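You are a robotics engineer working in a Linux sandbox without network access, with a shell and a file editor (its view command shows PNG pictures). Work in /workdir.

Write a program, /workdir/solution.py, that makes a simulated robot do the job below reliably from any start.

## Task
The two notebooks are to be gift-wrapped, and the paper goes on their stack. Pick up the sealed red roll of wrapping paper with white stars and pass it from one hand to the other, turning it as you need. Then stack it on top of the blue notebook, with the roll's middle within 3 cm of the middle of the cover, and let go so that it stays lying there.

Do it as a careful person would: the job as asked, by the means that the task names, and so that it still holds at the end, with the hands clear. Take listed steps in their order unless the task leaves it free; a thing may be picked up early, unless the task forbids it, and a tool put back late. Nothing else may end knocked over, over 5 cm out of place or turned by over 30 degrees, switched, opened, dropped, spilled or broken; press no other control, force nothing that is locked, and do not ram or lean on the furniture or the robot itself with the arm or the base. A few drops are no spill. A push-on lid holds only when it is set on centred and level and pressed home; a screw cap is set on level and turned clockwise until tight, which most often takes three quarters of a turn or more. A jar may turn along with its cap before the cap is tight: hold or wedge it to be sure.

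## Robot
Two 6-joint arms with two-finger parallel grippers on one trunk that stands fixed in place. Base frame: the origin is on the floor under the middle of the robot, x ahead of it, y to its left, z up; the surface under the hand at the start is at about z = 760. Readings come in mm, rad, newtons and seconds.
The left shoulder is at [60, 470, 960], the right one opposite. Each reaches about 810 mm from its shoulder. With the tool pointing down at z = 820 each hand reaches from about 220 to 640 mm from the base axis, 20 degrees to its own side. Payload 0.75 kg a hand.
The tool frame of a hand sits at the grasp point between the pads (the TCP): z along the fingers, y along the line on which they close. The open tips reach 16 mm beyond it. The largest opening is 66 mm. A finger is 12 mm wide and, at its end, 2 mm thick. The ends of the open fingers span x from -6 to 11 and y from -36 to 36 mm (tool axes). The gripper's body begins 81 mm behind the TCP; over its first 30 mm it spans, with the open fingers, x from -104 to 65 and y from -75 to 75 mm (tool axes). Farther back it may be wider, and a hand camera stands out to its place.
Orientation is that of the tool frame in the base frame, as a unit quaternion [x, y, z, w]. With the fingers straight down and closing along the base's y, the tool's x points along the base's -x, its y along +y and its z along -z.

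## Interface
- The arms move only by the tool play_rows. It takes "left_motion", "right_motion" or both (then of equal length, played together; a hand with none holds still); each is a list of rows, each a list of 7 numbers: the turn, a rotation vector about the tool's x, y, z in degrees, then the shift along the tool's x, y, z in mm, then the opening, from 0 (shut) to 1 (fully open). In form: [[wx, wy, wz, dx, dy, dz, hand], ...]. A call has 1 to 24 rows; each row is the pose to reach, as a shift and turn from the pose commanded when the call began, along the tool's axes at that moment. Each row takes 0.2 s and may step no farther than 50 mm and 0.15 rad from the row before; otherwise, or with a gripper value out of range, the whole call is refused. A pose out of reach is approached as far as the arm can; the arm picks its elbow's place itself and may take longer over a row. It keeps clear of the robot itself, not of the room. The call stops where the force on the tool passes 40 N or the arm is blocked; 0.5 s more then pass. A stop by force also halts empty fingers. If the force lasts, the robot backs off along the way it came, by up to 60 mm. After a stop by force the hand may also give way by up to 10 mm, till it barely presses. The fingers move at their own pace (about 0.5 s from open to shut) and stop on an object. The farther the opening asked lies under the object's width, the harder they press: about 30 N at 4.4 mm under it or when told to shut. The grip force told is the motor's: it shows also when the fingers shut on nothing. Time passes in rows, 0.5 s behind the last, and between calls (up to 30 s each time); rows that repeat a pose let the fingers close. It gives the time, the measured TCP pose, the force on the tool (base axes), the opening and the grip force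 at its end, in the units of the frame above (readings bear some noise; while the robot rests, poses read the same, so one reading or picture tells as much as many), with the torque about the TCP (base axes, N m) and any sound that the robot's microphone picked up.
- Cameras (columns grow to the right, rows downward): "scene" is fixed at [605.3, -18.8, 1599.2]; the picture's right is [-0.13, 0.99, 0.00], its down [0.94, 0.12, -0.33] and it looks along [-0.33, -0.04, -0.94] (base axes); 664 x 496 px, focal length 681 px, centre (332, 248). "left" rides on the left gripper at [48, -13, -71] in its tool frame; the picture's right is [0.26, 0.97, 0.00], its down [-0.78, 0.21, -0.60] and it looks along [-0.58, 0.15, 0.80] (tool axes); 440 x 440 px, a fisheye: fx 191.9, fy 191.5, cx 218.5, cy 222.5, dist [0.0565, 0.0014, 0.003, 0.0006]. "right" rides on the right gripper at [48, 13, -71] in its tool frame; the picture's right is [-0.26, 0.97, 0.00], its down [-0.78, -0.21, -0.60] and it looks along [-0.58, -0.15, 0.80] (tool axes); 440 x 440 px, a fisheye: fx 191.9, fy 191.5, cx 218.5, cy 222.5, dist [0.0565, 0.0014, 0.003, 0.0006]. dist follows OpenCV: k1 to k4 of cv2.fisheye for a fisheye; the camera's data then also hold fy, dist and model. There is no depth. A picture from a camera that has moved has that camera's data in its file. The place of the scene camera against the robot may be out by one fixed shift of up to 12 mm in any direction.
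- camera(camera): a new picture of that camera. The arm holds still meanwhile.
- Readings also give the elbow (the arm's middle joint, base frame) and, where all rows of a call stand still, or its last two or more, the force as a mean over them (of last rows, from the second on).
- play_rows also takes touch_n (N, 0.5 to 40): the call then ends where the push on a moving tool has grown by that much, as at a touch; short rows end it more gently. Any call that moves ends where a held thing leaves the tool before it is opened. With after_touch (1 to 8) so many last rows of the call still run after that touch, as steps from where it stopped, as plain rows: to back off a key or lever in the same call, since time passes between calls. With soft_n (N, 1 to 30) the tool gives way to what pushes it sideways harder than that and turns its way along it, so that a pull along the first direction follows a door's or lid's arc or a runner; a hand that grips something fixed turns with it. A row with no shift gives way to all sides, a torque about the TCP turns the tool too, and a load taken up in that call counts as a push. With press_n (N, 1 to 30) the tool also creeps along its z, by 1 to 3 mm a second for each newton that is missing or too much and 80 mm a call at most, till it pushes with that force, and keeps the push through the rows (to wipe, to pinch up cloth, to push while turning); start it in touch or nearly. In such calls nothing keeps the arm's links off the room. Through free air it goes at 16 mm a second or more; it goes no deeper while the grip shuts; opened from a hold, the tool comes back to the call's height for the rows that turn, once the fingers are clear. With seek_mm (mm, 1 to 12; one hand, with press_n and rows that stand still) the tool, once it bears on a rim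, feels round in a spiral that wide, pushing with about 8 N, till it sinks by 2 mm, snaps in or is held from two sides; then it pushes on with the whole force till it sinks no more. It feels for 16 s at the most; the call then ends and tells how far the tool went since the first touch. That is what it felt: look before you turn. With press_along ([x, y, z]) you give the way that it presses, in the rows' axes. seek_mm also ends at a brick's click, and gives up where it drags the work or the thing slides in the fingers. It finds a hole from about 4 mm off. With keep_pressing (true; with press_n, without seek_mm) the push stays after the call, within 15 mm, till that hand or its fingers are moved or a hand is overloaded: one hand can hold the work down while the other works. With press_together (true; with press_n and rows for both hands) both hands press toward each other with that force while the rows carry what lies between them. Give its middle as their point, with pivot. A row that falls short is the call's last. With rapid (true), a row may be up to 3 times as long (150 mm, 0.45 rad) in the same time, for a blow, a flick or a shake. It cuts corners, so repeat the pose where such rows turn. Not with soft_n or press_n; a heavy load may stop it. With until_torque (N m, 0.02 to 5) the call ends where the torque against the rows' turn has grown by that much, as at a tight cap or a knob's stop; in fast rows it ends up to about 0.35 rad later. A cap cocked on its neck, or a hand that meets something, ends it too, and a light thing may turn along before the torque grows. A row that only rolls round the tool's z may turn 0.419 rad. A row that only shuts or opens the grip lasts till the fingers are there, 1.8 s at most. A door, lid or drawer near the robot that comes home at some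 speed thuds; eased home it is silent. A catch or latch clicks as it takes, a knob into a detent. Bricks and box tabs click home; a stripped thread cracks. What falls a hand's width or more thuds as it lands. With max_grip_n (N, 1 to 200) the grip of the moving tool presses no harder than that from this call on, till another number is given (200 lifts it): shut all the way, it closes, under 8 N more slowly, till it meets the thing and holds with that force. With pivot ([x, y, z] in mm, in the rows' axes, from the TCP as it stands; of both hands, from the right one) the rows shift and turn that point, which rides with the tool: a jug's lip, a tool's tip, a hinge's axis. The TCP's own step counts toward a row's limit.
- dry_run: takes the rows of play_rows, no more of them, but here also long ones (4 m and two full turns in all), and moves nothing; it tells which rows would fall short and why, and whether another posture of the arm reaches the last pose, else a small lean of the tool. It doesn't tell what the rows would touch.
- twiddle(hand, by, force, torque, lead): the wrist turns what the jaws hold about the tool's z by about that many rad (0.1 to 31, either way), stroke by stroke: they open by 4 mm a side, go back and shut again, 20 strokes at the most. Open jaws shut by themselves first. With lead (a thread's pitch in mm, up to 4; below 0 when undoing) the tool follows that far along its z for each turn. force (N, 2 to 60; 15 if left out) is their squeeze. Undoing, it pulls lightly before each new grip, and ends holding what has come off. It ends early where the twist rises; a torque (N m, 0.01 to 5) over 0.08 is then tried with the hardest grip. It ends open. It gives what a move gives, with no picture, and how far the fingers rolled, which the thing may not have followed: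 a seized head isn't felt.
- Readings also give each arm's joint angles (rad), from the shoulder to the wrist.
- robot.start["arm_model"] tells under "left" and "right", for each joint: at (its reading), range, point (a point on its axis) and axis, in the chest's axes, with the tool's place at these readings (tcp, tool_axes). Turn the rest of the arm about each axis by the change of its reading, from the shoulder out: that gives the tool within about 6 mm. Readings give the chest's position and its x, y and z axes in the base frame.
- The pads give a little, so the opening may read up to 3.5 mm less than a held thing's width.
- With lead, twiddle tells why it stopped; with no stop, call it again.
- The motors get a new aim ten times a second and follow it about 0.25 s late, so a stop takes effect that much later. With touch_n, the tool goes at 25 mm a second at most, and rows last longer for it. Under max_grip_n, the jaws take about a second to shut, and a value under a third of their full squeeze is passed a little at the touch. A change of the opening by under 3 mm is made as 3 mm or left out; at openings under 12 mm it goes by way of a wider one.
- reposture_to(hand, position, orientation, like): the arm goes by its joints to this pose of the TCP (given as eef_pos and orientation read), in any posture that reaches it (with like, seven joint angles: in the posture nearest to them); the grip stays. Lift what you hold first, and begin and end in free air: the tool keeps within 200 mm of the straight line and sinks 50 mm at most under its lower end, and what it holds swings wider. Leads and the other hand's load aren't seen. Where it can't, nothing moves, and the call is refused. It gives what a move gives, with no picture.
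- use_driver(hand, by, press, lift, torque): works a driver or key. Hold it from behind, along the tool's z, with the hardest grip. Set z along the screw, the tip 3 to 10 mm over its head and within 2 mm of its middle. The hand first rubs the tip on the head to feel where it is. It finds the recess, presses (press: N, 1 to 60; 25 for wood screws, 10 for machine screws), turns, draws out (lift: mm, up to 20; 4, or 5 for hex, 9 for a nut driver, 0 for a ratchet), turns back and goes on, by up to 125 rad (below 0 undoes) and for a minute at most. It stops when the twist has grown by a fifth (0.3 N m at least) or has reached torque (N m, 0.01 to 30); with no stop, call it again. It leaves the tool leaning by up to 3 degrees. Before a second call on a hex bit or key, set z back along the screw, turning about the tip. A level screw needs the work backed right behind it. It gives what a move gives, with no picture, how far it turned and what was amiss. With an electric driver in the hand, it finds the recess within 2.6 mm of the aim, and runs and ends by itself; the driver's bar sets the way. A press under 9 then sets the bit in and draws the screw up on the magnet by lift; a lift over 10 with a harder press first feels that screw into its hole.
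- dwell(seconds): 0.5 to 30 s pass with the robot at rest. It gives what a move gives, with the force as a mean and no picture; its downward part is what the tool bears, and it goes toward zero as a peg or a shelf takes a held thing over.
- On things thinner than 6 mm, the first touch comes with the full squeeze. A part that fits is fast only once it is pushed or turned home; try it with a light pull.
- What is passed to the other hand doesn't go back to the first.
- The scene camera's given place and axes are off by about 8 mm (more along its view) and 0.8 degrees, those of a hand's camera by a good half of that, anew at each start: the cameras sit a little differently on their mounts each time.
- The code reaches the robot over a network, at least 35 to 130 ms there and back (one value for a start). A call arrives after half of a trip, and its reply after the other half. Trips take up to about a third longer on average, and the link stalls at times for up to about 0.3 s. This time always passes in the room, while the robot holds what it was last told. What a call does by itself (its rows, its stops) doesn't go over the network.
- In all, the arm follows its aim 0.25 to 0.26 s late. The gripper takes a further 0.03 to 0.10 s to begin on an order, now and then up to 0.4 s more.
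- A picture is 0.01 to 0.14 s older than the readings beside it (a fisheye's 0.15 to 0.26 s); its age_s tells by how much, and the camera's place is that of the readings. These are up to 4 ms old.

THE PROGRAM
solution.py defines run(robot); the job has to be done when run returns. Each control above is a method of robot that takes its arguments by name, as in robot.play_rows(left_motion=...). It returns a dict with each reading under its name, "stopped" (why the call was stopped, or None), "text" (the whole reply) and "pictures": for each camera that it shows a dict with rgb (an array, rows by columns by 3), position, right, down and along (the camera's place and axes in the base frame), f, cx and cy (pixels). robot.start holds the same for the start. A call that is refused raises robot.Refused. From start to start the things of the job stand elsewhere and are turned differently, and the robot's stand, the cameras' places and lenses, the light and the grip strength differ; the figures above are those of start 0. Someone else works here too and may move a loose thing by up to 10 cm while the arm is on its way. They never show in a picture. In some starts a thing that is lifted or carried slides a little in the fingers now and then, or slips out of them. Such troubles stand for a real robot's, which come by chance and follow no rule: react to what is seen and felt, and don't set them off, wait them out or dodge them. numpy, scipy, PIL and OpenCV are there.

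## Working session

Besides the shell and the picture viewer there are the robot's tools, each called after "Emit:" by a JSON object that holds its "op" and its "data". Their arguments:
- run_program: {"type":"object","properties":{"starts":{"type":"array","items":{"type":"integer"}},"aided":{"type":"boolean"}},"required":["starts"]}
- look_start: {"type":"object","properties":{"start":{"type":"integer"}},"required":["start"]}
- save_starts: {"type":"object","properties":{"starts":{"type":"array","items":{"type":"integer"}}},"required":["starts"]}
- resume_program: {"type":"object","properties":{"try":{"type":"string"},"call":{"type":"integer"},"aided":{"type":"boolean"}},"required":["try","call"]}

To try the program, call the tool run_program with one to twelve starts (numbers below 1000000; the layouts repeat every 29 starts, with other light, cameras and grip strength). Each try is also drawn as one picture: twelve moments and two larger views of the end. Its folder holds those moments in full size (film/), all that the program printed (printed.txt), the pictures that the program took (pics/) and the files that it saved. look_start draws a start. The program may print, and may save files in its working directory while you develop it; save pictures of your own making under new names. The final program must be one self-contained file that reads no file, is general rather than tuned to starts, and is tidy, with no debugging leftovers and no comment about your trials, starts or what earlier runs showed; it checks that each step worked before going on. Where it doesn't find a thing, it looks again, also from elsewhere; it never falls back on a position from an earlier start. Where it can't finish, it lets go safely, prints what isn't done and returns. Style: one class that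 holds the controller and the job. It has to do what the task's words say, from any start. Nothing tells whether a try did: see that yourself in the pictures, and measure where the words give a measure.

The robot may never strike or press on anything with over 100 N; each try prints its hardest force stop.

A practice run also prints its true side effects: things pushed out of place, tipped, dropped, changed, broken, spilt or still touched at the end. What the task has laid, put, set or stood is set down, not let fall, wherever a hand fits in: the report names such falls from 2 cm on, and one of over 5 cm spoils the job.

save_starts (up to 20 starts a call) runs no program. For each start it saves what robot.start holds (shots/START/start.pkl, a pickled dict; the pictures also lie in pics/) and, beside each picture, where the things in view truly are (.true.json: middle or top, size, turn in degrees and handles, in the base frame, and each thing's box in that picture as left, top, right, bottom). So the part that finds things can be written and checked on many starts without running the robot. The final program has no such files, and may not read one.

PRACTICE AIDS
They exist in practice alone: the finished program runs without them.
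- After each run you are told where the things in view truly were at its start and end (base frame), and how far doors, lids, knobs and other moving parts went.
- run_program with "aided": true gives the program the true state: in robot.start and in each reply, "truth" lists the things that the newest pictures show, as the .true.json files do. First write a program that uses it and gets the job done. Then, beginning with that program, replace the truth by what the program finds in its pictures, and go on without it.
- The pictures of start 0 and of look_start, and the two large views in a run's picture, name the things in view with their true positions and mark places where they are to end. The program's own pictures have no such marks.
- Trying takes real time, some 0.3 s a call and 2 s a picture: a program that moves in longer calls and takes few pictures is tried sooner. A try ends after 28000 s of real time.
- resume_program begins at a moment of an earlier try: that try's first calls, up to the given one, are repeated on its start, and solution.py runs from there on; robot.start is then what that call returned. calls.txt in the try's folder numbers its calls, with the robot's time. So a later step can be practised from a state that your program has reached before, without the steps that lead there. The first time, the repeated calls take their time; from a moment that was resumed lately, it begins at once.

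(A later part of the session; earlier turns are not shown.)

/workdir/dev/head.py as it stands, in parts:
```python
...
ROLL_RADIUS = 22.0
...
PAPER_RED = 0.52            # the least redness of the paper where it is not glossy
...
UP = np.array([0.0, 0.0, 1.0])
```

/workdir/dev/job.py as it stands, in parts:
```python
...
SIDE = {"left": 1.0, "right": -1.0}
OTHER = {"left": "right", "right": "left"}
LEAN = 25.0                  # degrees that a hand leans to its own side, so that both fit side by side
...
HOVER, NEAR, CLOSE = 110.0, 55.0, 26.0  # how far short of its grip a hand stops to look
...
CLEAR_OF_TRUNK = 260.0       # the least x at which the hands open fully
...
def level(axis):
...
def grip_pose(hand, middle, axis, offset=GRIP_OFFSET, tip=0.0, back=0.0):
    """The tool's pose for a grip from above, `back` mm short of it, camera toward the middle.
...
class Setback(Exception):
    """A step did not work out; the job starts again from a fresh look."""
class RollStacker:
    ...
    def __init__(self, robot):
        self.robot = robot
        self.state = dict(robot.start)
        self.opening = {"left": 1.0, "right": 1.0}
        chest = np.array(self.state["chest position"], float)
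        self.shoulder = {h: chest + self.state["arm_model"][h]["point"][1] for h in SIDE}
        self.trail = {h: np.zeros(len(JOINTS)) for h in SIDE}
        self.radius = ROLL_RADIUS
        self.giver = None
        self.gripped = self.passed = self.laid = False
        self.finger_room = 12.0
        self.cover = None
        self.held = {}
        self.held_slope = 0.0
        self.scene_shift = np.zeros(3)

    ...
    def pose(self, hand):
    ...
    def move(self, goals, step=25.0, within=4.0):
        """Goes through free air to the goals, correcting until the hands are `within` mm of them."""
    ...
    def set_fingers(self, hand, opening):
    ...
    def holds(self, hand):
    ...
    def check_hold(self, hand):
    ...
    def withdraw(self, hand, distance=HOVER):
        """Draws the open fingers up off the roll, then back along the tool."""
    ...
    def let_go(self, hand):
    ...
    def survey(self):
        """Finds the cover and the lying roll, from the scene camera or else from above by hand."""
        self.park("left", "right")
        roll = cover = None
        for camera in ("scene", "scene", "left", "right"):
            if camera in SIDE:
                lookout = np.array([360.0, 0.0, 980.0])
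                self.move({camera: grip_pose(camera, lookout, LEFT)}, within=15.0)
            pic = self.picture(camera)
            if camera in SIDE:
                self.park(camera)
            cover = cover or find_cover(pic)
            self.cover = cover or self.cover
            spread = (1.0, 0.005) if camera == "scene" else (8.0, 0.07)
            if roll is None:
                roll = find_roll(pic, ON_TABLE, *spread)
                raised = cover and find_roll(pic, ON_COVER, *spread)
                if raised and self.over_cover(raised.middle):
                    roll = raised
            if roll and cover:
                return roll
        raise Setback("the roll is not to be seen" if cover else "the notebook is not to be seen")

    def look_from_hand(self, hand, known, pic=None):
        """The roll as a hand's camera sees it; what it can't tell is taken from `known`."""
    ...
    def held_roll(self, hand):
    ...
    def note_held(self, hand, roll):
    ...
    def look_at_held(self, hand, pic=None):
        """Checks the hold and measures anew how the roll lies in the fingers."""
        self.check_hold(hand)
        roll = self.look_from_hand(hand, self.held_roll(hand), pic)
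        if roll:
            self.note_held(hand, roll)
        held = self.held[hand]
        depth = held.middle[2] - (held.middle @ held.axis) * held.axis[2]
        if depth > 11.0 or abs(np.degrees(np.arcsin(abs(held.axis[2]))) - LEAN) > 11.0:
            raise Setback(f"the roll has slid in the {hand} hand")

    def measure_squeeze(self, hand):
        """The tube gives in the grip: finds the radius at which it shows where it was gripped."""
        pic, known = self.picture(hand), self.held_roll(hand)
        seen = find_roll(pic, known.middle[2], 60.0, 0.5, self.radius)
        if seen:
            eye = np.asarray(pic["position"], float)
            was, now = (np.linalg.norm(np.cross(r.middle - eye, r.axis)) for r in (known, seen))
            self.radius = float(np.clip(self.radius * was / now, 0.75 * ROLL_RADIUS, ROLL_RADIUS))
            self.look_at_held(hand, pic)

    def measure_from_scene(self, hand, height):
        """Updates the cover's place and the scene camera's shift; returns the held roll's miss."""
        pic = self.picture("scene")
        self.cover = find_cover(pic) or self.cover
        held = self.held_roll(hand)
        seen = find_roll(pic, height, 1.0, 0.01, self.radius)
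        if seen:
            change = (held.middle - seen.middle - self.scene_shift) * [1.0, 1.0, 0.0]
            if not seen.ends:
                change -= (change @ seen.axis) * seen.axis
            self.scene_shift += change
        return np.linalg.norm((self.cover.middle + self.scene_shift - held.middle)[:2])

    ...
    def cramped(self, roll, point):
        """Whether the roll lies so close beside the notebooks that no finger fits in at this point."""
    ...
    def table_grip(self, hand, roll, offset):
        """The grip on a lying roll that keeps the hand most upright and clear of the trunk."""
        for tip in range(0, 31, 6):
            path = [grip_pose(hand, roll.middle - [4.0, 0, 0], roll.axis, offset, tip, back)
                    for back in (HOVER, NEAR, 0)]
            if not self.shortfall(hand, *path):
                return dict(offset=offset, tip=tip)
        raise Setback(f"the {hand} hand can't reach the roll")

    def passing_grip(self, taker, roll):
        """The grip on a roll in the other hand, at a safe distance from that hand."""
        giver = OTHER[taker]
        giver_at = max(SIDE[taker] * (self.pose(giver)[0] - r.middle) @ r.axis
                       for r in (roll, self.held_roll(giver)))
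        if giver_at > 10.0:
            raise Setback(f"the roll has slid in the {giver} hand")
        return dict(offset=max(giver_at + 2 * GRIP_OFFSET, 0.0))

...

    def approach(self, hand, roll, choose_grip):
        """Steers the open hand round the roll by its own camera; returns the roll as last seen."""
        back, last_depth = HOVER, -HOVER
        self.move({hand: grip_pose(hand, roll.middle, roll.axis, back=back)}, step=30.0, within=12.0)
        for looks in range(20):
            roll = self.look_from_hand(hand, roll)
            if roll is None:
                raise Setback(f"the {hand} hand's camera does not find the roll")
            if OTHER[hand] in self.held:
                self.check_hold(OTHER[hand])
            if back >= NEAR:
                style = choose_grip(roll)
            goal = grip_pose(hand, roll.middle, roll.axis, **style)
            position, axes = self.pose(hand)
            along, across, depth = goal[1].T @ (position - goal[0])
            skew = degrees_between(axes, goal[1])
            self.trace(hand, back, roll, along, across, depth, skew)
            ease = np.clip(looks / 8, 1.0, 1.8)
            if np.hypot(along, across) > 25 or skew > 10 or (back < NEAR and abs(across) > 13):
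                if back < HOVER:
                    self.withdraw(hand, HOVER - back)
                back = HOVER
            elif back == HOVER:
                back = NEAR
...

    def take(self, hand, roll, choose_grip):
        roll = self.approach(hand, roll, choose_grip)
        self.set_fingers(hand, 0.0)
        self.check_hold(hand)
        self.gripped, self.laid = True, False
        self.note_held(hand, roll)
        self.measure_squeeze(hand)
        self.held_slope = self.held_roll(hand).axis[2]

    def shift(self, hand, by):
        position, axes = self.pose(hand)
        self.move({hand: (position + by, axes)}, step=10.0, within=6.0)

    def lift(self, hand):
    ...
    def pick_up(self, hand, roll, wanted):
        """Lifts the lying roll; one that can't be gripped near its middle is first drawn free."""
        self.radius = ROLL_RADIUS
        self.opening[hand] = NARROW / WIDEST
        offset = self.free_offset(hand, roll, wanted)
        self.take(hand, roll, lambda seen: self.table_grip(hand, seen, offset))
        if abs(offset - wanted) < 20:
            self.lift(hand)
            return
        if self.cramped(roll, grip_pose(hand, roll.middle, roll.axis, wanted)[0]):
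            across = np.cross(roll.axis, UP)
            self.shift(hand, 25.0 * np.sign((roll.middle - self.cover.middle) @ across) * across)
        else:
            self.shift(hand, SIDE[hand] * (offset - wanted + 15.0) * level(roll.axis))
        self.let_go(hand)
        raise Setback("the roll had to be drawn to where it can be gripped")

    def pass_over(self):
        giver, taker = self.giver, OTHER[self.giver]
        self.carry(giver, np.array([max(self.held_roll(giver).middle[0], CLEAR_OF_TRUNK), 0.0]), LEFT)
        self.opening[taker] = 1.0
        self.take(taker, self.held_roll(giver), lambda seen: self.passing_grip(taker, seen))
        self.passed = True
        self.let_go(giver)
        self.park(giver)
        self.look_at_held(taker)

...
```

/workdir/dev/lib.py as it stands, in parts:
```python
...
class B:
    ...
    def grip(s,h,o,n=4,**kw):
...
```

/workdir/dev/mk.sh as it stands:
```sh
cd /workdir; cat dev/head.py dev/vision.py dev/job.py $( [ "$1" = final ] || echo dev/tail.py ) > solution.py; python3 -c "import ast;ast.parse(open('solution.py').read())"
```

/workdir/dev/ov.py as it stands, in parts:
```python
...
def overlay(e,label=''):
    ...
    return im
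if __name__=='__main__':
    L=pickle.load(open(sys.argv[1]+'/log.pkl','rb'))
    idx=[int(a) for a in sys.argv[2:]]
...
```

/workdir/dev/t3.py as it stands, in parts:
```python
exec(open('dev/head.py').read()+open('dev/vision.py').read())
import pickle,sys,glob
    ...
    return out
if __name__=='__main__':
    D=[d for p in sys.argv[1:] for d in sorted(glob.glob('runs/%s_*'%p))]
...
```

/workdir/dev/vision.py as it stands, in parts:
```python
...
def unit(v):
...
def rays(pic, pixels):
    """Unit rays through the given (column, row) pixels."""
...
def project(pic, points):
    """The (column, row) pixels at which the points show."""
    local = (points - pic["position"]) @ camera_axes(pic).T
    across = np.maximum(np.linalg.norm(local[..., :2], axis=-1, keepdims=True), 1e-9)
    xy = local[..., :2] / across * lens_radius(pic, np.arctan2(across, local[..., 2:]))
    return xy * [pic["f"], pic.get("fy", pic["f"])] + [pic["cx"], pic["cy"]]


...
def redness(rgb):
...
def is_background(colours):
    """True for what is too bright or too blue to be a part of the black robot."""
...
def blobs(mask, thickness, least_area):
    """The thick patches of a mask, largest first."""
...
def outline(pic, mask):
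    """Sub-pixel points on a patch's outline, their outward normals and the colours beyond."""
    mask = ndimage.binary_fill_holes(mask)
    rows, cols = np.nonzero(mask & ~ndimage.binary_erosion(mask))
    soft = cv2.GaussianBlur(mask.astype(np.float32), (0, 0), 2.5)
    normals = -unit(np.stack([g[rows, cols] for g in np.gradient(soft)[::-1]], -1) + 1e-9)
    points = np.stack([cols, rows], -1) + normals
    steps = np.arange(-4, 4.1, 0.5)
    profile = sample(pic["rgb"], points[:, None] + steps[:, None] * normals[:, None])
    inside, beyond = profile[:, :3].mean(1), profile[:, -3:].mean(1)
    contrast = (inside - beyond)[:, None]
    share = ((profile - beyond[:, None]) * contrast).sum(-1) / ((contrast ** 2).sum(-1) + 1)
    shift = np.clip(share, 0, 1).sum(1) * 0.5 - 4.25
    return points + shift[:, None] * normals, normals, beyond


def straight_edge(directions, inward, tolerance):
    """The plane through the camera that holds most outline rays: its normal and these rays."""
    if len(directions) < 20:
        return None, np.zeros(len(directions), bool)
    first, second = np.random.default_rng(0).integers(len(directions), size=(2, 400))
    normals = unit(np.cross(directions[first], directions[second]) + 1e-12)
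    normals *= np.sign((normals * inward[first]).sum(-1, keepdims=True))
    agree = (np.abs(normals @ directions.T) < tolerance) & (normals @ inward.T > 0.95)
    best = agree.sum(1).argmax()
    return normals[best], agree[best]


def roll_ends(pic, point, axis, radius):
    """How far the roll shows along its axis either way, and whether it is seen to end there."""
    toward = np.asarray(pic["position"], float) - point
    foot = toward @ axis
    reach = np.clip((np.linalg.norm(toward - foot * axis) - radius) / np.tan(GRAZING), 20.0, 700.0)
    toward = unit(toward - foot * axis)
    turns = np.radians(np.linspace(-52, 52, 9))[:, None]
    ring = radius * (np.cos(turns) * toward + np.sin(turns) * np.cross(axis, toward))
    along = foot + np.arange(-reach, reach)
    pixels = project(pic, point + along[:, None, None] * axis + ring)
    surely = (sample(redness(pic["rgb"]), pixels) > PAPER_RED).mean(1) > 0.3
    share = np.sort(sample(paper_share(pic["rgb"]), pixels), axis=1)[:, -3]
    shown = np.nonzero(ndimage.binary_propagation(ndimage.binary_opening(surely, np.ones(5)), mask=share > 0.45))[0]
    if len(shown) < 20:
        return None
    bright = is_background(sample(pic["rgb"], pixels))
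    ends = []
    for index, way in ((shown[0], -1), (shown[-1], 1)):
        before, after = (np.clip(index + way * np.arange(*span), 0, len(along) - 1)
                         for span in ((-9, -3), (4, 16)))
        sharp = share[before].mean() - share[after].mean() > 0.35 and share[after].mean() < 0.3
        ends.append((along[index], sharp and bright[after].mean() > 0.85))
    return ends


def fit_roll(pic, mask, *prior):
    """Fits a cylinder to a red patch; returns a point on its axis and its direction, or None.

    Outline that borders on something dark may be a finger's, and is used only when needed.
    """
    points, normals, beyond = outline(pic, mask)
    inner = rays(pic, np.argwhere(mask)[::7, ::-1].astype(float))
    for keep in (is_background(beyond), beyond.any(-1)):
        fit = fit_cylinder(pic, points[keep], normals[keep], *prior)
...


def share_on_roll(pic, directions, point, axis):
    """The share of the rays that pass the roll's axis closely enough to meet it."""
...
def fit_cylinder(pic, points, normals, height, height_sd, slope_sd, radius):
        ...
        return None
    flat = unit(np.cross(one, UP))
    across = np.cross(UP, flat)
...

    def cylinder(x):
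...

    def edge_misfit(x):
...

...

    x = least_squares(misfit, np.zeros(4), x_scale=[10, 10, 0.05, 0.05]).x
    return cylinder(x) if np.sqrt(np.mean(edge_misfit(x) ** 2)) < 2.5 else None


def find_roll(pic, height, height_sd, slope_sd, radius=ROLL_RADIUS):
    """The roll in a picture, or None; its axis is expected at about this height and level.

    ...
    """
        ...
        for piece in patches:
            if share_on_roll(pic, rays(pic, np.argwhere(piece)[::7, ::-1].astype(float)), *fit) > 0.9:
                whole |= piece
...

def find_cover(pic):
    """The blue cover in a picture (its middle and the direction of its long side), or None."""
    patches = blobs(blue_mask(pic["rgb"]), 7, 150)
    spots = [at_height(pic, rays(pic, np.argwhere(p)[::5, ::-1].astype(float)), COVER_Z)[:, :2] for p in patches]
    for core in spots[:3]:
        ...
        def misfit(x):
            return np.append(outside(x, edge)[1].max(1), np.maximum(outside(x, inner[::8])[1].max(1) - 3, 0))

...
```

View /workdir/runs/013_start67/film.png

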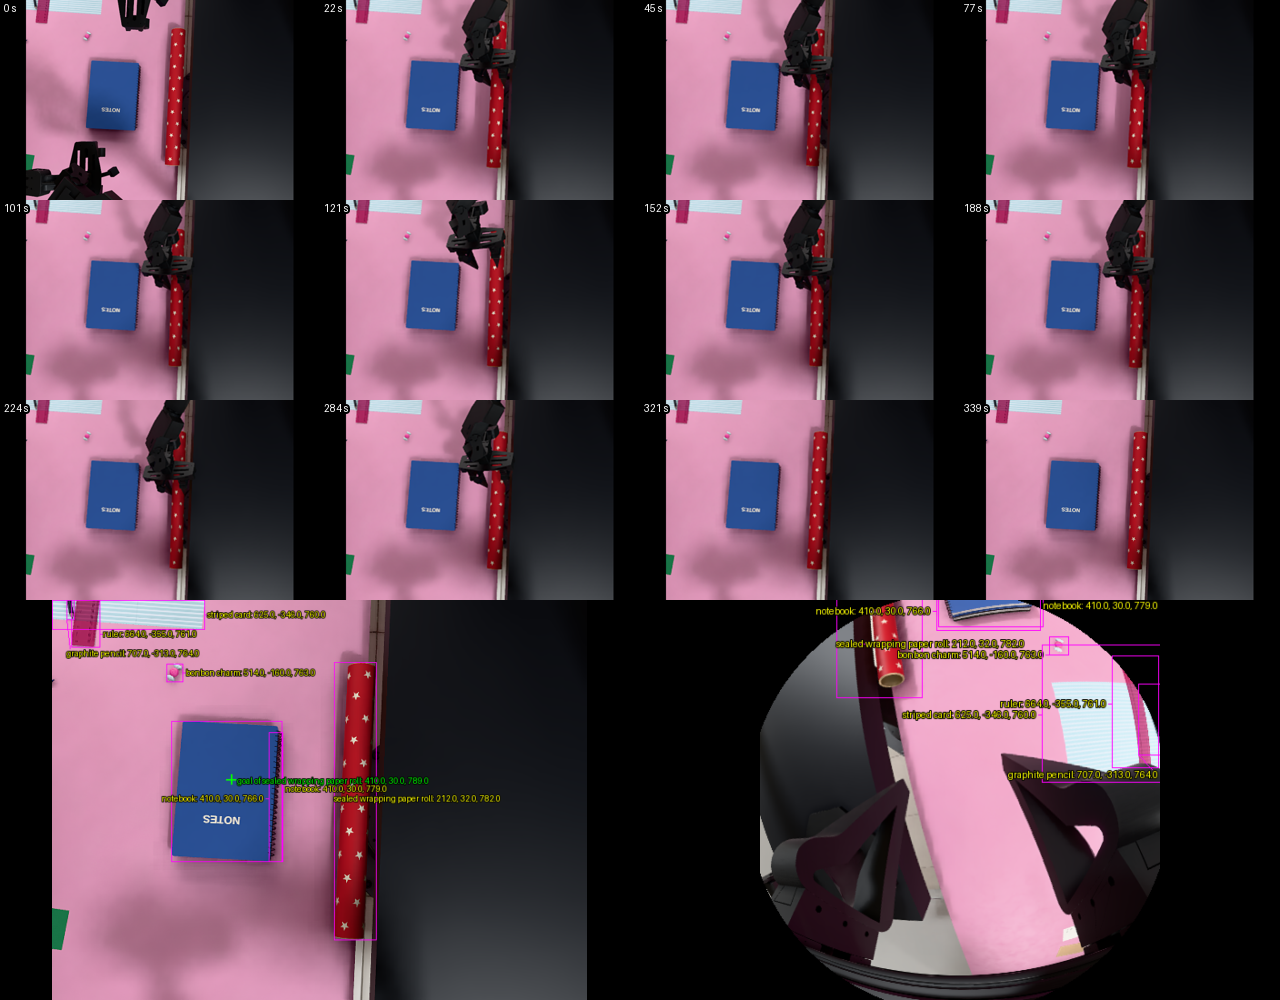

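```bash
cd /workdir && python3 dev/ov.py runs/013_start67 | tr '\n' ';' | sed "s/\['look_from_hand', //g; s/'//g; s/approach, take/ap/g; s/look_at_held, look_at_held/HELD/g; s/\[survey, survey, run\]/S/g; s/\[measure_squeeze, take, pick_up\]/SQ/g" ; echo; grep RECOVER runs/013_start67/dev.txt
```

```text
0 scene 4.0 S;1 right 8.6 ap];2 right 10.6 ap];3 right 12.4 ap];4 right 14.5 ap];5 right 16.3 ap];6 right 18.2 SQ;7 right 21.7 HELD];8 scene 60.3 S;9 right 63.8 ap];10 right 66.4 ap];11 right 68.1 ap];12 right 70.2 ap];13 right 72.1 ap];14 right 74.0 SQ;15 right 77.4 HELD];16 scene 114.8 S;17 right 118.2 ap];18 right 120.8 ap];19 right 122.5 ap];20 right 124.6 ap];21 right 126.5 ap];22 right 128.4 SQ;23 right 130.6 HELD];24 scene 167.8 S;25 right 171.2 ap];26 right 174.0 ap];27 right 175.7 ap];28 right 177.3 ap];29 right 178.8 ap];30 right 181.0 ap];31 right 182.9 ap];32 right 184.9 SQ;33 scene 201.6 S;34 right 205.1 ap];35 right 207.9 ap];36 right 209.8 ap];37 right 211.4 ap];38 right 213.0 ap];39 right 215.2 ap];40 right 217.2 ap];41 right 218.6 ap];42 right 220.6 SQ;43 scene 237.8 S;44 right 241.4 ap];45 right 244.3 ap];46 right 246.1 ap];47 scene 255.3 S;48 right 258.9 ap];49 right 261.7 ap];50 right 263.5 ap];51 right 265.2 ap];52 right 266.8 ap];53 right 269.1 ap];54 right 271.1 ap];55 right 273.0 SQ;56 scene 288.3 S;57 right 292.9 ap];58 right 295.4 ap];59 scene 304.7 S;60 right 309.4 ap];61 right 311.9 ap];62 scene 321.1 S;63 right 324.7 ap];64 right 327.5 ap];65 right 329.3 ap];66 scene 338.7 S;
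21.7 RECOVER the roll has slid in the right hand
77.4 RECOVER the roll has slid in the right hand
130.6 RECOVER the roll has slid in the right hand
184.9 RECOVER the roll has slid in the right hand
220.6 RECOVER the roll has slid in the right hand
246.1 RECOVER the right hand's camera does not find the roll
273.0 RECOVER the roll has slid in the right hand
295.4 RECOVER the right hand's camera does not find the roll
311.9 RECOVER the right hand's camera does not find the roll
329.3 RECOVER the right hand can't reach the roll
```

```bash
cd /workdir && python3 dev/ov.py runs/013_start67 6 7 23 32 46 58
```

```text
(no output)
```

View /workdir/pics/a.png

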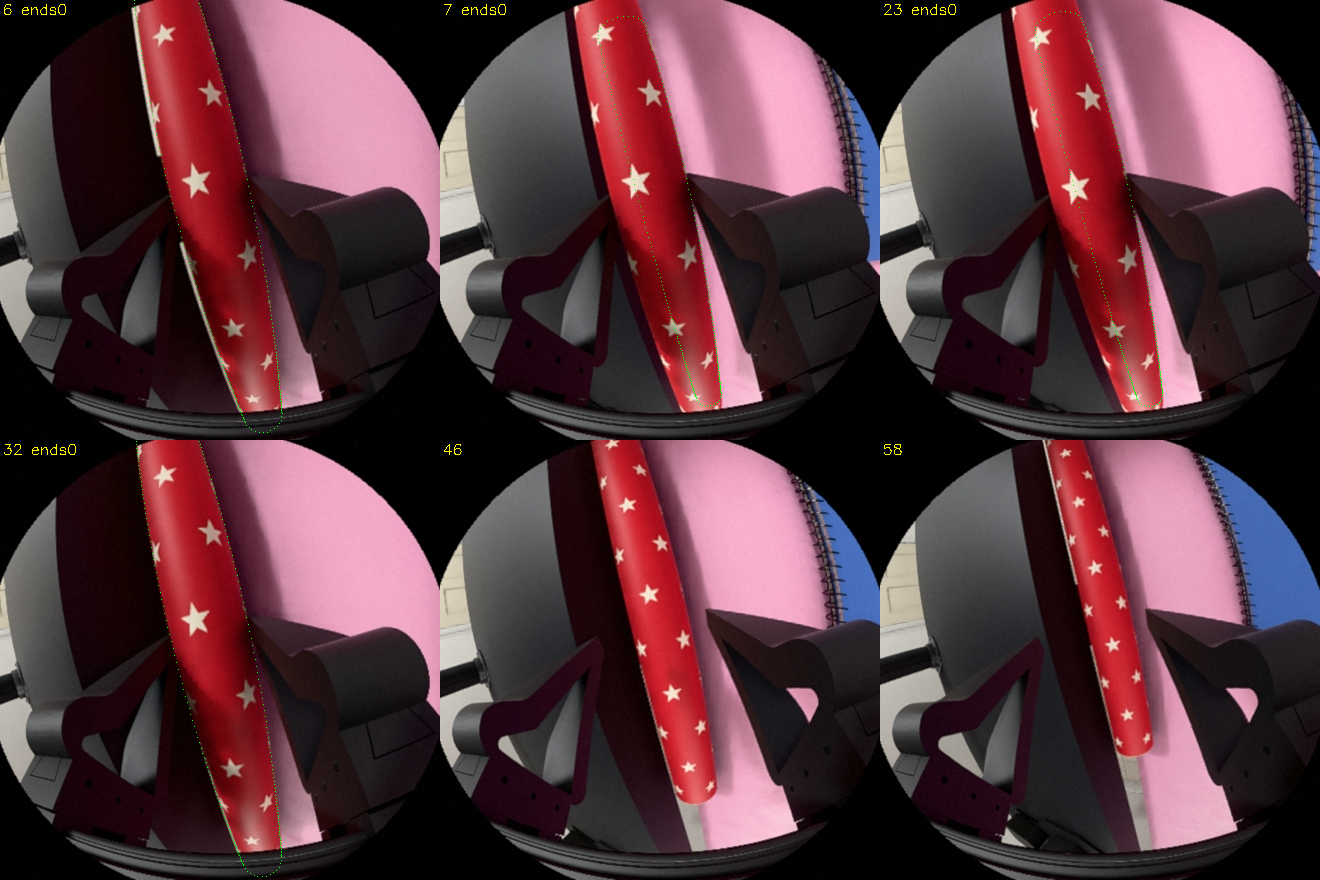

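```bash
cd /workdir && cat > dev/t4.py <<'EOF'
exec(open('dev/ov.py').read().split("if __name__")[0])
ims=[]
for a in sys.argv[1:]:
    d,i=a.split(':'); i=int(i)
    e=pickle.load(open('runs/'+d.replace('_','_start')+'/log.pkl','rb'))[i]; pic=e['pic']; rgb=pic['rgb']
    m=(redness(rgb)>PAPER_RED).astype(np.uint8); P=blobs(m,9,250)
    v=(255*(rgb/255.)**0.5).astype(np.uint8); v[P[0]]=v[P[0]]//2+np.array([0,0,127],np.uint8); v=cv2.resize(v,None,fx=2,fy=2)
    pts,n,b=outline(pic,P[0]); k=is_background(b)
    for p,kk in zip(pts,k): cv2.circle(v,tuple(np.round(p*2+.5).astype(int).tolist()),0,(0,255,0) if kk else (255,255,0),-1)
    ims.append(v[:,220:640])
cv2.imwrite('pics/a.png',np.hstack(ims)[:,:,::-1])
EOF
python3 dev/t4.py 013_67:7 013_67:46 013_67:58
```

```text
(no output)
```

View /workdir/pics/a.png

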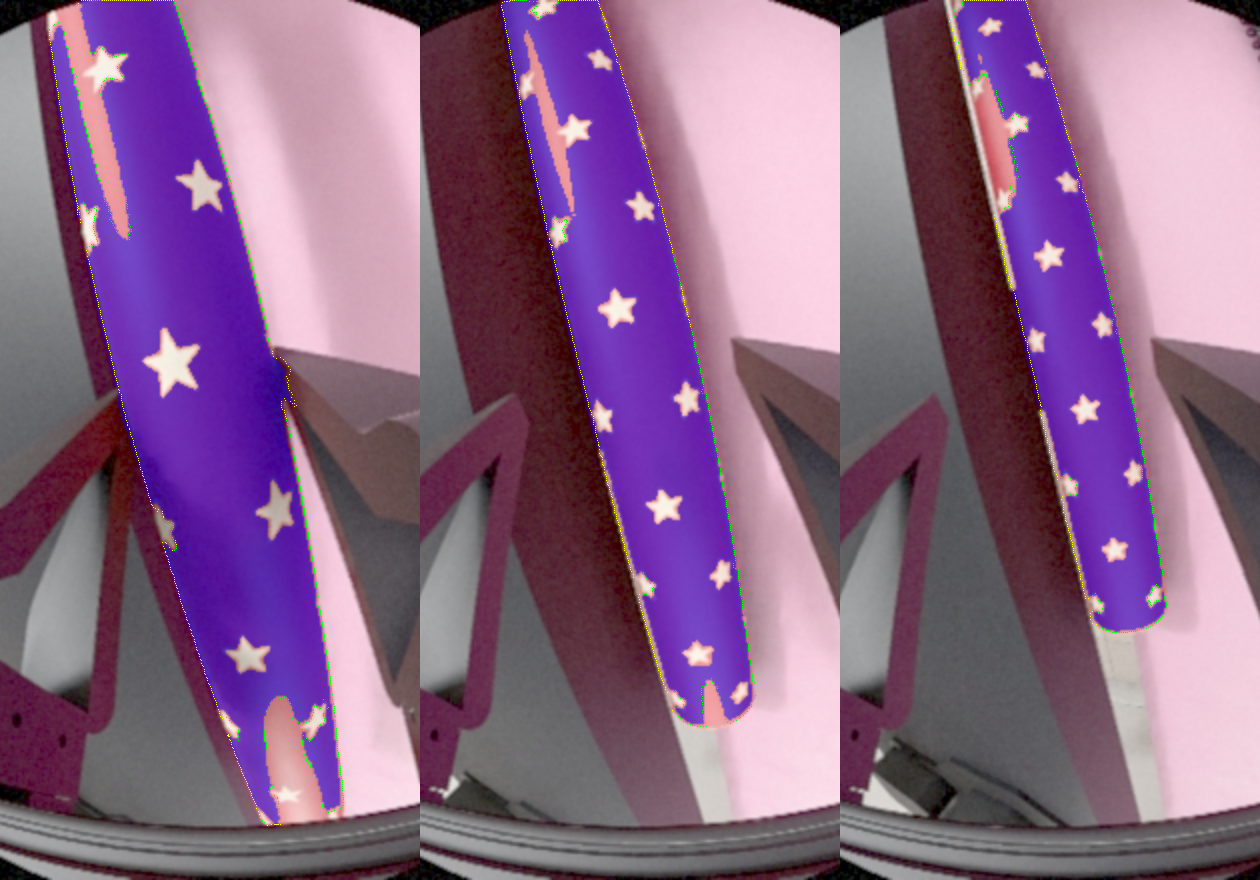

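```bash
cd /workdir && cp dev/vision.py dev/vision_v2.py && python3 - <<'EOF'
s=open('dev/vision.py').read()
def rep(a,b,n=1):
    global s
    assert s.count(a)==n,(a,s.count(a))
    s=s.replace(a,b)
def between(a,b,new):
    global s
    i=s.index(a); j=s.index(b,i)
    s=s[:i]+new+s[j:]
rep('''    shift = np.clip(share, 0, 1)''','''    share[profile[..., 1] > np.maximum(inside, beyond)[:, 1:2] + 40] = 0
    shift = np.clip(share, 0, 1)''')
between("def straight_edge","def roll_ends",'''def patch_rays(pic, mask):
    return rays(pic, np.argwhere(mask)[::11, ::-1].astype(float))


def straight_edge(directions, inward, weights, body, pixel):
    """The plane through the camera that holds most outline rays and leaves the body on one side.

    Returns its normal and which of the rays it holds.
    """
    if np.count_nonzero(weights) < 20:
        return UP, np.zeros(len(directions), bool)
    first, second = np.random.default_rng(0).choice(len(directions), (2, 600), p=weights / weights.sum())
    normals = unit(np.cross(directions[first], directions[second]) + 1e-12)
    normals *= np.sign((normals * inward[first]).sum(-1, keepdims=True))
    agree = (np.abs(normals @ directions.T) < pixel) & (normals @ inward.T > 0.95) & (weights > 0)
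    cut_off = (normals @ body.T < -2 * pixel).mean(1)
    best = (agree @ weights * np.exp(-cut_off / 0.06)).argmax()
    return normals[best], agree[best]


''')
between("def fit_roll","    flat = unit(np.cross(one, UP))",'''def share_on_roll(pic, mask, point, axis):
    """The share of a patch whose rays pass the roll's axis closely enough to meet it."""
    gaps = unit(np.cross(patch_rays(pic, mask), axis)) @ (point - pic["position"])
    return np.mean(np.abs(gaps) < 1.25 * ROLL_RADIUS)


def fit_roll(pic, mask, height, height_sd, slope_sd, radius):
    """Fits a cylinder to a red patch; returns a point on its axis and its direction, or None.

    Outline that borders on something dark may be a finger's, and counts for less.
    """
    eye = np.asarray(pic["position"], float)
    points, normals, beyond = outline(pic, mask)
    weights = np.where(is_background(beyond), 1.0, 0.4) * beyond.any(-1)
    directions = rays(pic, points)
    tangents = rays(pic, points + normals[:, ::-1] * [1, -1])
    inward = unit(np.cross(directions, tangents) + 1e-12)
    inward *= np.sign(((rays(pic, points - normals) - directions) * inward).sum(-1, keepdims=True))
    body, pixel = patch_rays(pic, mask), 1 / pic["f"]
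    one, on_one = straight_edge(directions, inward, weights, body, pixel)
    _, on_other = straight_edge(directions, inward, weights * (inward @ one < -0.6), body, pixel)
    if on_one.sum() < 25 or (on_other.sum() < 15 and height_sd > 10):
        return None
    on_edge = on_one | (on_other if on_other.sum() >= 15 else False)
    edge, side = directions[on_edge], np.where(on_one[on_edge], 1.0, -1.0)
''')
rep('''    return cylinder(x) if np.sqrt(np.mean(edge_misfit(x) ** 2)) < 2.5 else None''','''    good = np.sqrt(np.mean(edge_misfit(x) ** 2)) < 2.5 and share_on_roll(pic, mask, *cylinder(x)) > 0.85
    return cylinder(x) if good else None''')
rep("share_on_roll(pic, rays(pic, np.argwhere(piece)[::7, ::-1].astype(float)), *fit)","share_on_roll(pic, piece, *fit)")
rep("rays(pic, np.argwhere(p)[::5, ::-1].astype(float))","patch_rays(pic, p)")
rep("inner[::8]","inner[::4]")
open('dev/vision.py','w').write(s)
EOF
cat > dev/t6.py <<'EOF'
# old vs new fit on every logged picture
import pickle,sys,glob,numpy as np
from multiprocessing import Pool
np.set_printoptions(precision=1,suppress=True,linewidth=160)
A={};B={}
exec(open('dev/head.py').read()+open(sys.argv[1]).read(),A); exec(open('dev/head.py').read()+open('dev/vision.py').read(),B)
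def one(d):
    out=[]
    for i,e in enumerate(pickle.load(open(d+'/log.pkl','rb'))):
        p=e['pic']
        if e['cam']=='scene':
            z=840 if 'measure_from_scene' in e['fn'] else 782 if i==0 else 808
            args=(z,1,.01,e['radius'] if z>830 else 22)
        else: args=(800,60,.5,e['radius'])
        a,b=A['find_roll'](p,*args),B['find_roll'](p,*args)
        dc=None
        if e['cam']=='scene':
            ca,cb=A['find_cover'](p),B['find_cover'](p)
            dc=-1 if (ca is None)!=(cb is None) else -2 if ca is None else np.linalg.norm(ca.middle-cb.middle)
        if a is None or b is None: out.append((d,i,e['cam'],'oldX'*(a is None)+'newX'*(b is None),dc)); continue
        eye=np.array(p['position']); f=lambda r:r.middle+((eye-r.middle)@r.axis)*r.axis
        out.append((d,i,e['cam'],(np.linalg.norm(f(a)-f(b)),np.degrees(np.arccos(min(1,a.axis@b.axis))),a.ends,b.ends),dc))
    return out
if __name__=='__main__':
    D=[d for p in sys.argv[2:] for d in sorted(glob.glob('runs/%s*'%p))]
    R=[x for r in Pool(2).map(one,D) for x in r]
    V=np.array([x[3][:2] for x in R if not isinstance(x[3],str)]); print(len(R),'pics; diff pct 50/90/99',np.percentile(V,[50,90,99],axis=0).T)
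    for d,i,cam,v,dc in R:
        if isinstance(v,str) or v[0]>4 or v[1]>1.5 or (dc is not None and (dc<0 or dc>2.5)): print(d[5:].replace('start',''),i,cam,v if isinstance(v,str) else np.array(v),'' if dc is None else 'cover %.1f'%dc)
EOF
time python3 dev/t6.py dev/vision_v2.py 012 013
```

```text
544 pics; diff pct 50/90/99 [[0.1 1.  6.5]
 [0.  0.2 1.9]]
012_2 7 left [6.8 2.  1.  1. ] 
012_30 8 left [6.1 1.7 1.  1. ] 
012_32 7 left [4.3 1.3 1.  1. ] 
012_34 1 right [5.  0.9 1.  1. ] 
012_34 4 right [5.6 1.7 1.  1. ] 
012_40 0 scene [5.2 0.4 2.  2. ] cover 0.0
013_67 7 right [47.4  4.   0.   0. ] 
013_67 15 right [45.9  4.   0.   0. ] 
013_67 23 right [45.   3.2  0.   0. ] 
013_67 26 right [4.4 1.1 1.  1. ] 
013_67 35 right [10.5  2.8  1.   1. ] 
013_67 38 right [4.6 1.6 1.  1. ] 
013_67 39 right [3.5 1.5 1.  1. ] 
013_67 46 right oldX 
013_67 50 right [5.3 1.7 1.  1. ] 
013_67 56 scene [5.7 0.4 2.  1. ] cover 0.0
013_67 58 right oldX 
013_67 59 scene [5.9 0.4 2.  1. ] cover 0.0
013_67 61 right oldX 
013_67 62 scene [5.8 0.4 2.  1. ] cover 0.0
013_67 65 right [63.  24.3  0.   1. ] 
013_67 66 scene [5.6 0.4 2.  1. ] cover 0.0
real	1m59.168s
user	3m55.131s
sys	0m0.489s
```

```bash
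cd /workdir && cat > dev/t4.py <<'EOF'
exec(open('dev/ov.py').read().split("if __name__")[0])
ims=[]
for a in sys.argv[1:]:
    d,i=a.split(':'); i=int(i)
    e=pickle.load(open('runs/'+d.replace('_','_start')+'/log.pkl','rb'))[i]
    im=overlay(e,a)
    if e['cam']=='scene':
        c=np.argwhere(redness(e['pic']['rgb'])>PAPER_RED).mean(0).astype(int); y=np.clip(c[0]-220,0,56); x=np.clip(c[1]-150,0,364); im=im[y:y+440,x:x+300]
    else: im=im[:,70:370]
    ims.append(im)
n=5
while len(ims)%n: ims.append(ims[0]*0)
cv2.imwrite('pics/a.png',np.vstack([np.hstack(ims[k:k+n]) for k in range(0,len(ims),n)])[:,:,::-1])
EOF
python3 dev/t4.py 013_67:7 013_67:35 013_67:46 013_67:58 013_67:65 013_67:56 012_2:7 012_30:8 012_34:4 012_40:0
```

```text
(no output)
```

View /workdir/pics/a.png

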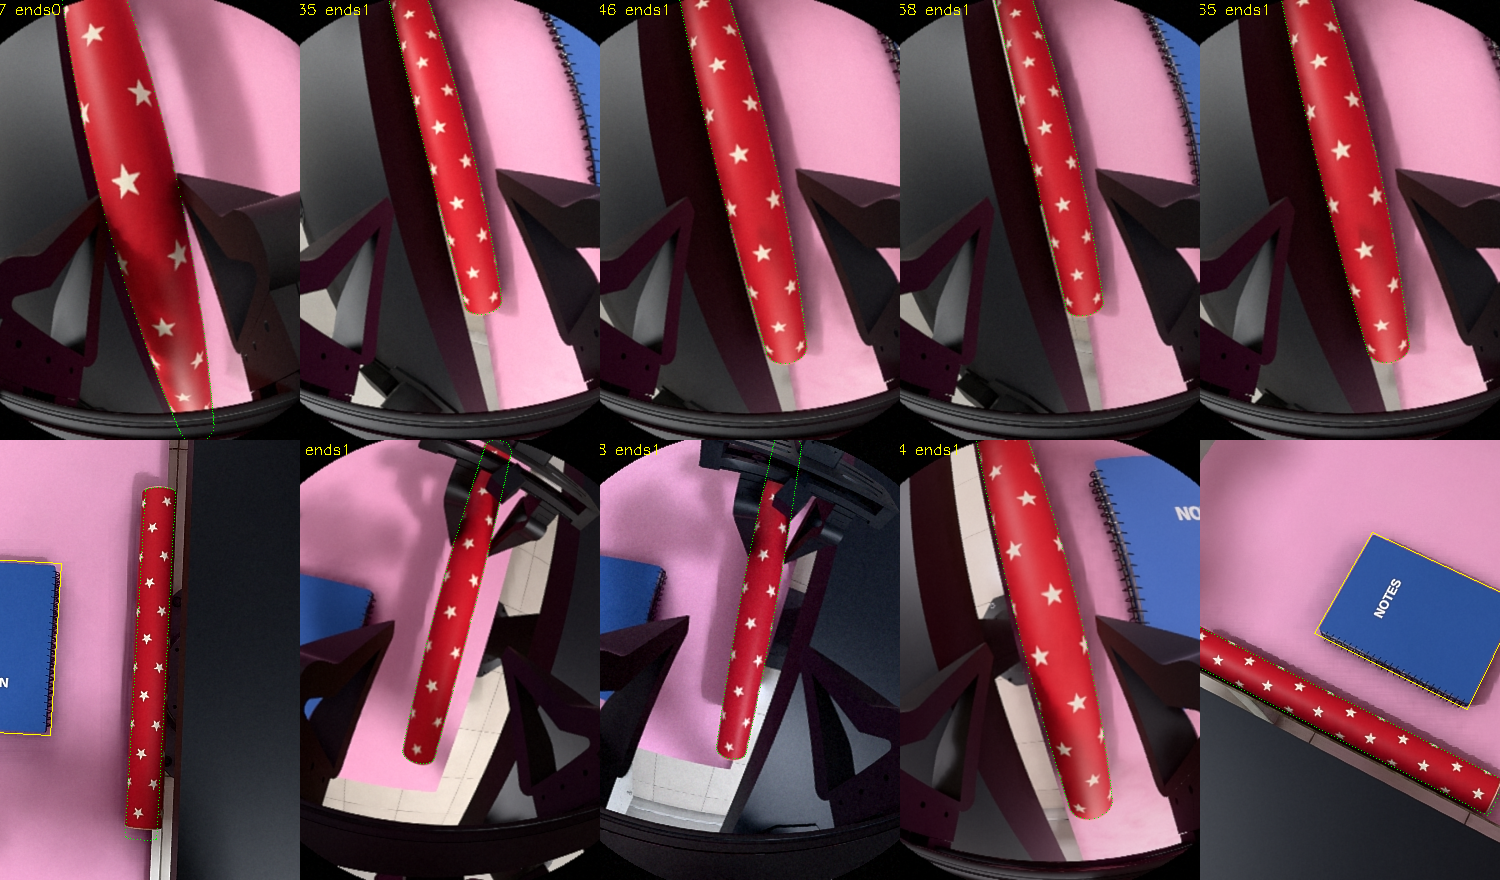

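```bash
cd /workdir && python3 - <<'EOF'
s=open('dev/job.py').read()
def rep(a,b,n=1):
    global s
    assert s.count(a)==n,(a,s.count(a))
    s=s.replace(a,b)
def between(a,b,new):
    global s
    i=s.index(a); j=s.index(b,i)
    s=s[:i]+new+s[j:]
between("        if roll:\n            self.note_held(hand, roll)","    def measure_squeeze",'''        if roll and np.linalg.norm(np.cross(self.pose(hand)[0] - roll.middle, roll.axis)) < ROLL_RADIUS:
            self.note_held(hand, roll)

    def well_seated(self, hand):
        held = self.held[hand]
        depth = held.middle[2] - (held.middle @ held.axis) * held.axis[2]
        return depth < 12.0 and abs(np.degrees(np.arcsin(abs(held.axis[2]))) - LEAN) < 11.0

''')
rep("        self.finger_room = 12.0\n","        self.finger_room = 12.0\n        self.regrips_left = 2\n")
rep('''                return dict(offset=offset, tip=tip)
        raise Setback(f"the {hand} hand can't reach the roll")
''','''                break
        else:
            if roll.middle[0] > CLEAR_OF_TRUNK:
                raise Setback(f"the {hand} hand can't reach the roll")
        return dict(offset=offset, tip=tip)
''')
rep('''        if giver_at > 10.0:
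            raise Setback(f"the roll has slid in the {giver} hand")
''','''        if self.regrips_left and (giver_at > 5.0 or not self.well_seated(giver)):
            self.regrips_left -= 1
            raise Setback(f"the roll has slid in the {giver} hand")
''')
rep('''    def approach(self, hand, roll, choose_grip):
        """Steers the open hand round the roll by its own camera; returns the roll as last seen."""
''','''    def look_around(self, hand, roll):
        """Looks for the roll from farther off."""
        for aside in ([25.0, 0.0, 20.0], [50.0, SIDE[hand] * 30.0, 70.0]):
            self.move({hand: grip_pose(hand, roll.middle + aside, roll.axis, back=HOVER)}, within=12.0)
            seen = self.look_from_hand(hand, roll)
            if seen:
                return seen
        raise Setback(f"the {hand} hand's camera does not find the roll")

    def approach(self, hand, roll, choose_grip):
        """Steers the open hand round the roll by its own camera; returns the roll and the grip."""
''')
rep('''            roll = self.look_from_hand(hand, roll)
            if roll is None:
                raise Setback(f"the {hand} hand's camera does not find the roll")
            if OTHER[hand] in self.held:
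                self.check_hold(OTHER[hand])
''','''            if OTHER[hand] in self.held:
                self.check_hold(OTHER[hand])
            seen = self.look_from_hand(hand, roll)
            if seen is None and back < HOVER:
                self.withdraw(hand, HOVER - back)
                back = HOVER
            roll = seen or self.look_around(hand, roll)
''')
rep("                return roll\n            elif depth","                return roll, style\n            elif depth")
between("    def take(self","    def shift(self",'''    def take(self, hand, roll, choose_grip):
        roll, style = self.approach(hand, roll, choose_grip)
        self.set_fingers(hand, 0.0)
        self.check_hold(hand)
        self.gripped, self.laid = True, False
        self.note_held(hand, roll)
        self.measure_squeeze(hand)
        self.held_slope = self.held_roll(hand).axis[2]
        return style

''')
between("        self.take(hand, roll, lambda seen: self.table_grip","    def pass_over",'''        tip = self.take(hand, roll, lambda seen: self.table_grip(hand, seen, offset))["tip"]
        forward = np.cross(level(roll.axis), UP)
        if tip > 20:
            draw = 25.0 * forward
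        elif abs(offset - wanted) < 20:
            self.lift(hand)
            return
        elif self.cramped(roll, grip_pose(hand, roll.middle, roll.axis, wanted)[0]):
            draw = 25.0 * np.sign((roll.middle - self.cover.middle) @ forward) * forward
        else:
            draw = SIDE[hand] * (offset - wanted + 15.0) * level(roll.axis)
        self.shift(hand, draw + 2.0 * UP)
        self.let_go(hand)
        raise Setback("the roll had to be drawn to where it can be gripped well")

''')
open('dev/job.py','w').write(s)
EOF
sh dev/mk.sh; sed -n '/def approach/,/def shift/p' dev/job.py
```

```text
    def approach(self, hand, roll, choose_grip):
        """Steers the open hand round the roll by its own camera; returns the roll and the grip."""
        back, last_depth = HOVER, -HOVER
        self.move({hand: grip_pose(hand, roll.middle, roll.axis, back=back)}, step=30.0, within=12.0)
        for looks in range(20):
            if OTHER[hand] in self.held:
                self.check_hold(OTHER[hand])
            seen = self.look_from_hand(hand, roll)
            if seen is None and back < HOVER:
                self.withdraw(hand, HOVER - back)
                back = HOVER
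            roll = seen or self.look_around(hand, roll)
            if back >= NEAR:
                style = choose_grip(roll)
            goal = grip_pose(hand, roll.middle, roll.axis, **style)
            position, axes = self.pose(hand)
            along, across, depth = goal[1].T @ (position - goal[0])
            skew = degrees_between(axes, goal[1])
            self.trace(hand, back, roll, along, across, depth, skew)
            ease = np.clip(looks / 8, 1.0, 1.8)
            if np.hypot(along, across) > 25 or skew > 10 or (back < NEAR and abs(across) > 13):
                if back < HOVER:
                    self.withdraw(hand, HOVER - back)
                back = HOVER
            elif back == HOVER:
                back = NEAR
            elif back == NEAR:
                back = CLOSE if abs(across) < 3.5 * ease and abs(along) < 10 and skew < 4 * ease else NEAR
            elif back == CLOSE:
                back = 0.0 if abs(across) < 5.0 * ease else CLOSE
            elif abs(across) < 3.5 * ease and abs(depth) < 2.5 * ease and abs(along) < 8 * ease:
                return roll, style
            elif depth < min(-8.0, 0.6 * last_depth):
                self.finger_room += 8.0
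                raise Setback(f"something is in the way of the {hand} hand's fingers")
            last_depth = depth
            goal = grip_pose(hand, roll.middle, roll.axis, back=back, **style)
            if back >= NEAR:
                self.move({hand: goal}, step=20.0, within=4.0)
            else:
                self.step_to({hand: goal}, 6.0)
        raise Setback(f"the {hand} hand did not get lined up with the roll")

    def take(self, hand, roll, choose_grip):
        roll, style = self.approach(hand, roll, choose_grip)
        self.set_fingers(hand, 0.0)
        self.check_hold(hand)
        self.gripped, self.laid = True, False
        self.note_held(hand, roll)
        self.measure_squeeze(hand)
        self.held_slope = self.held_roll(hand).axis[2]
        return style

    def shift(self, hand, by):
```

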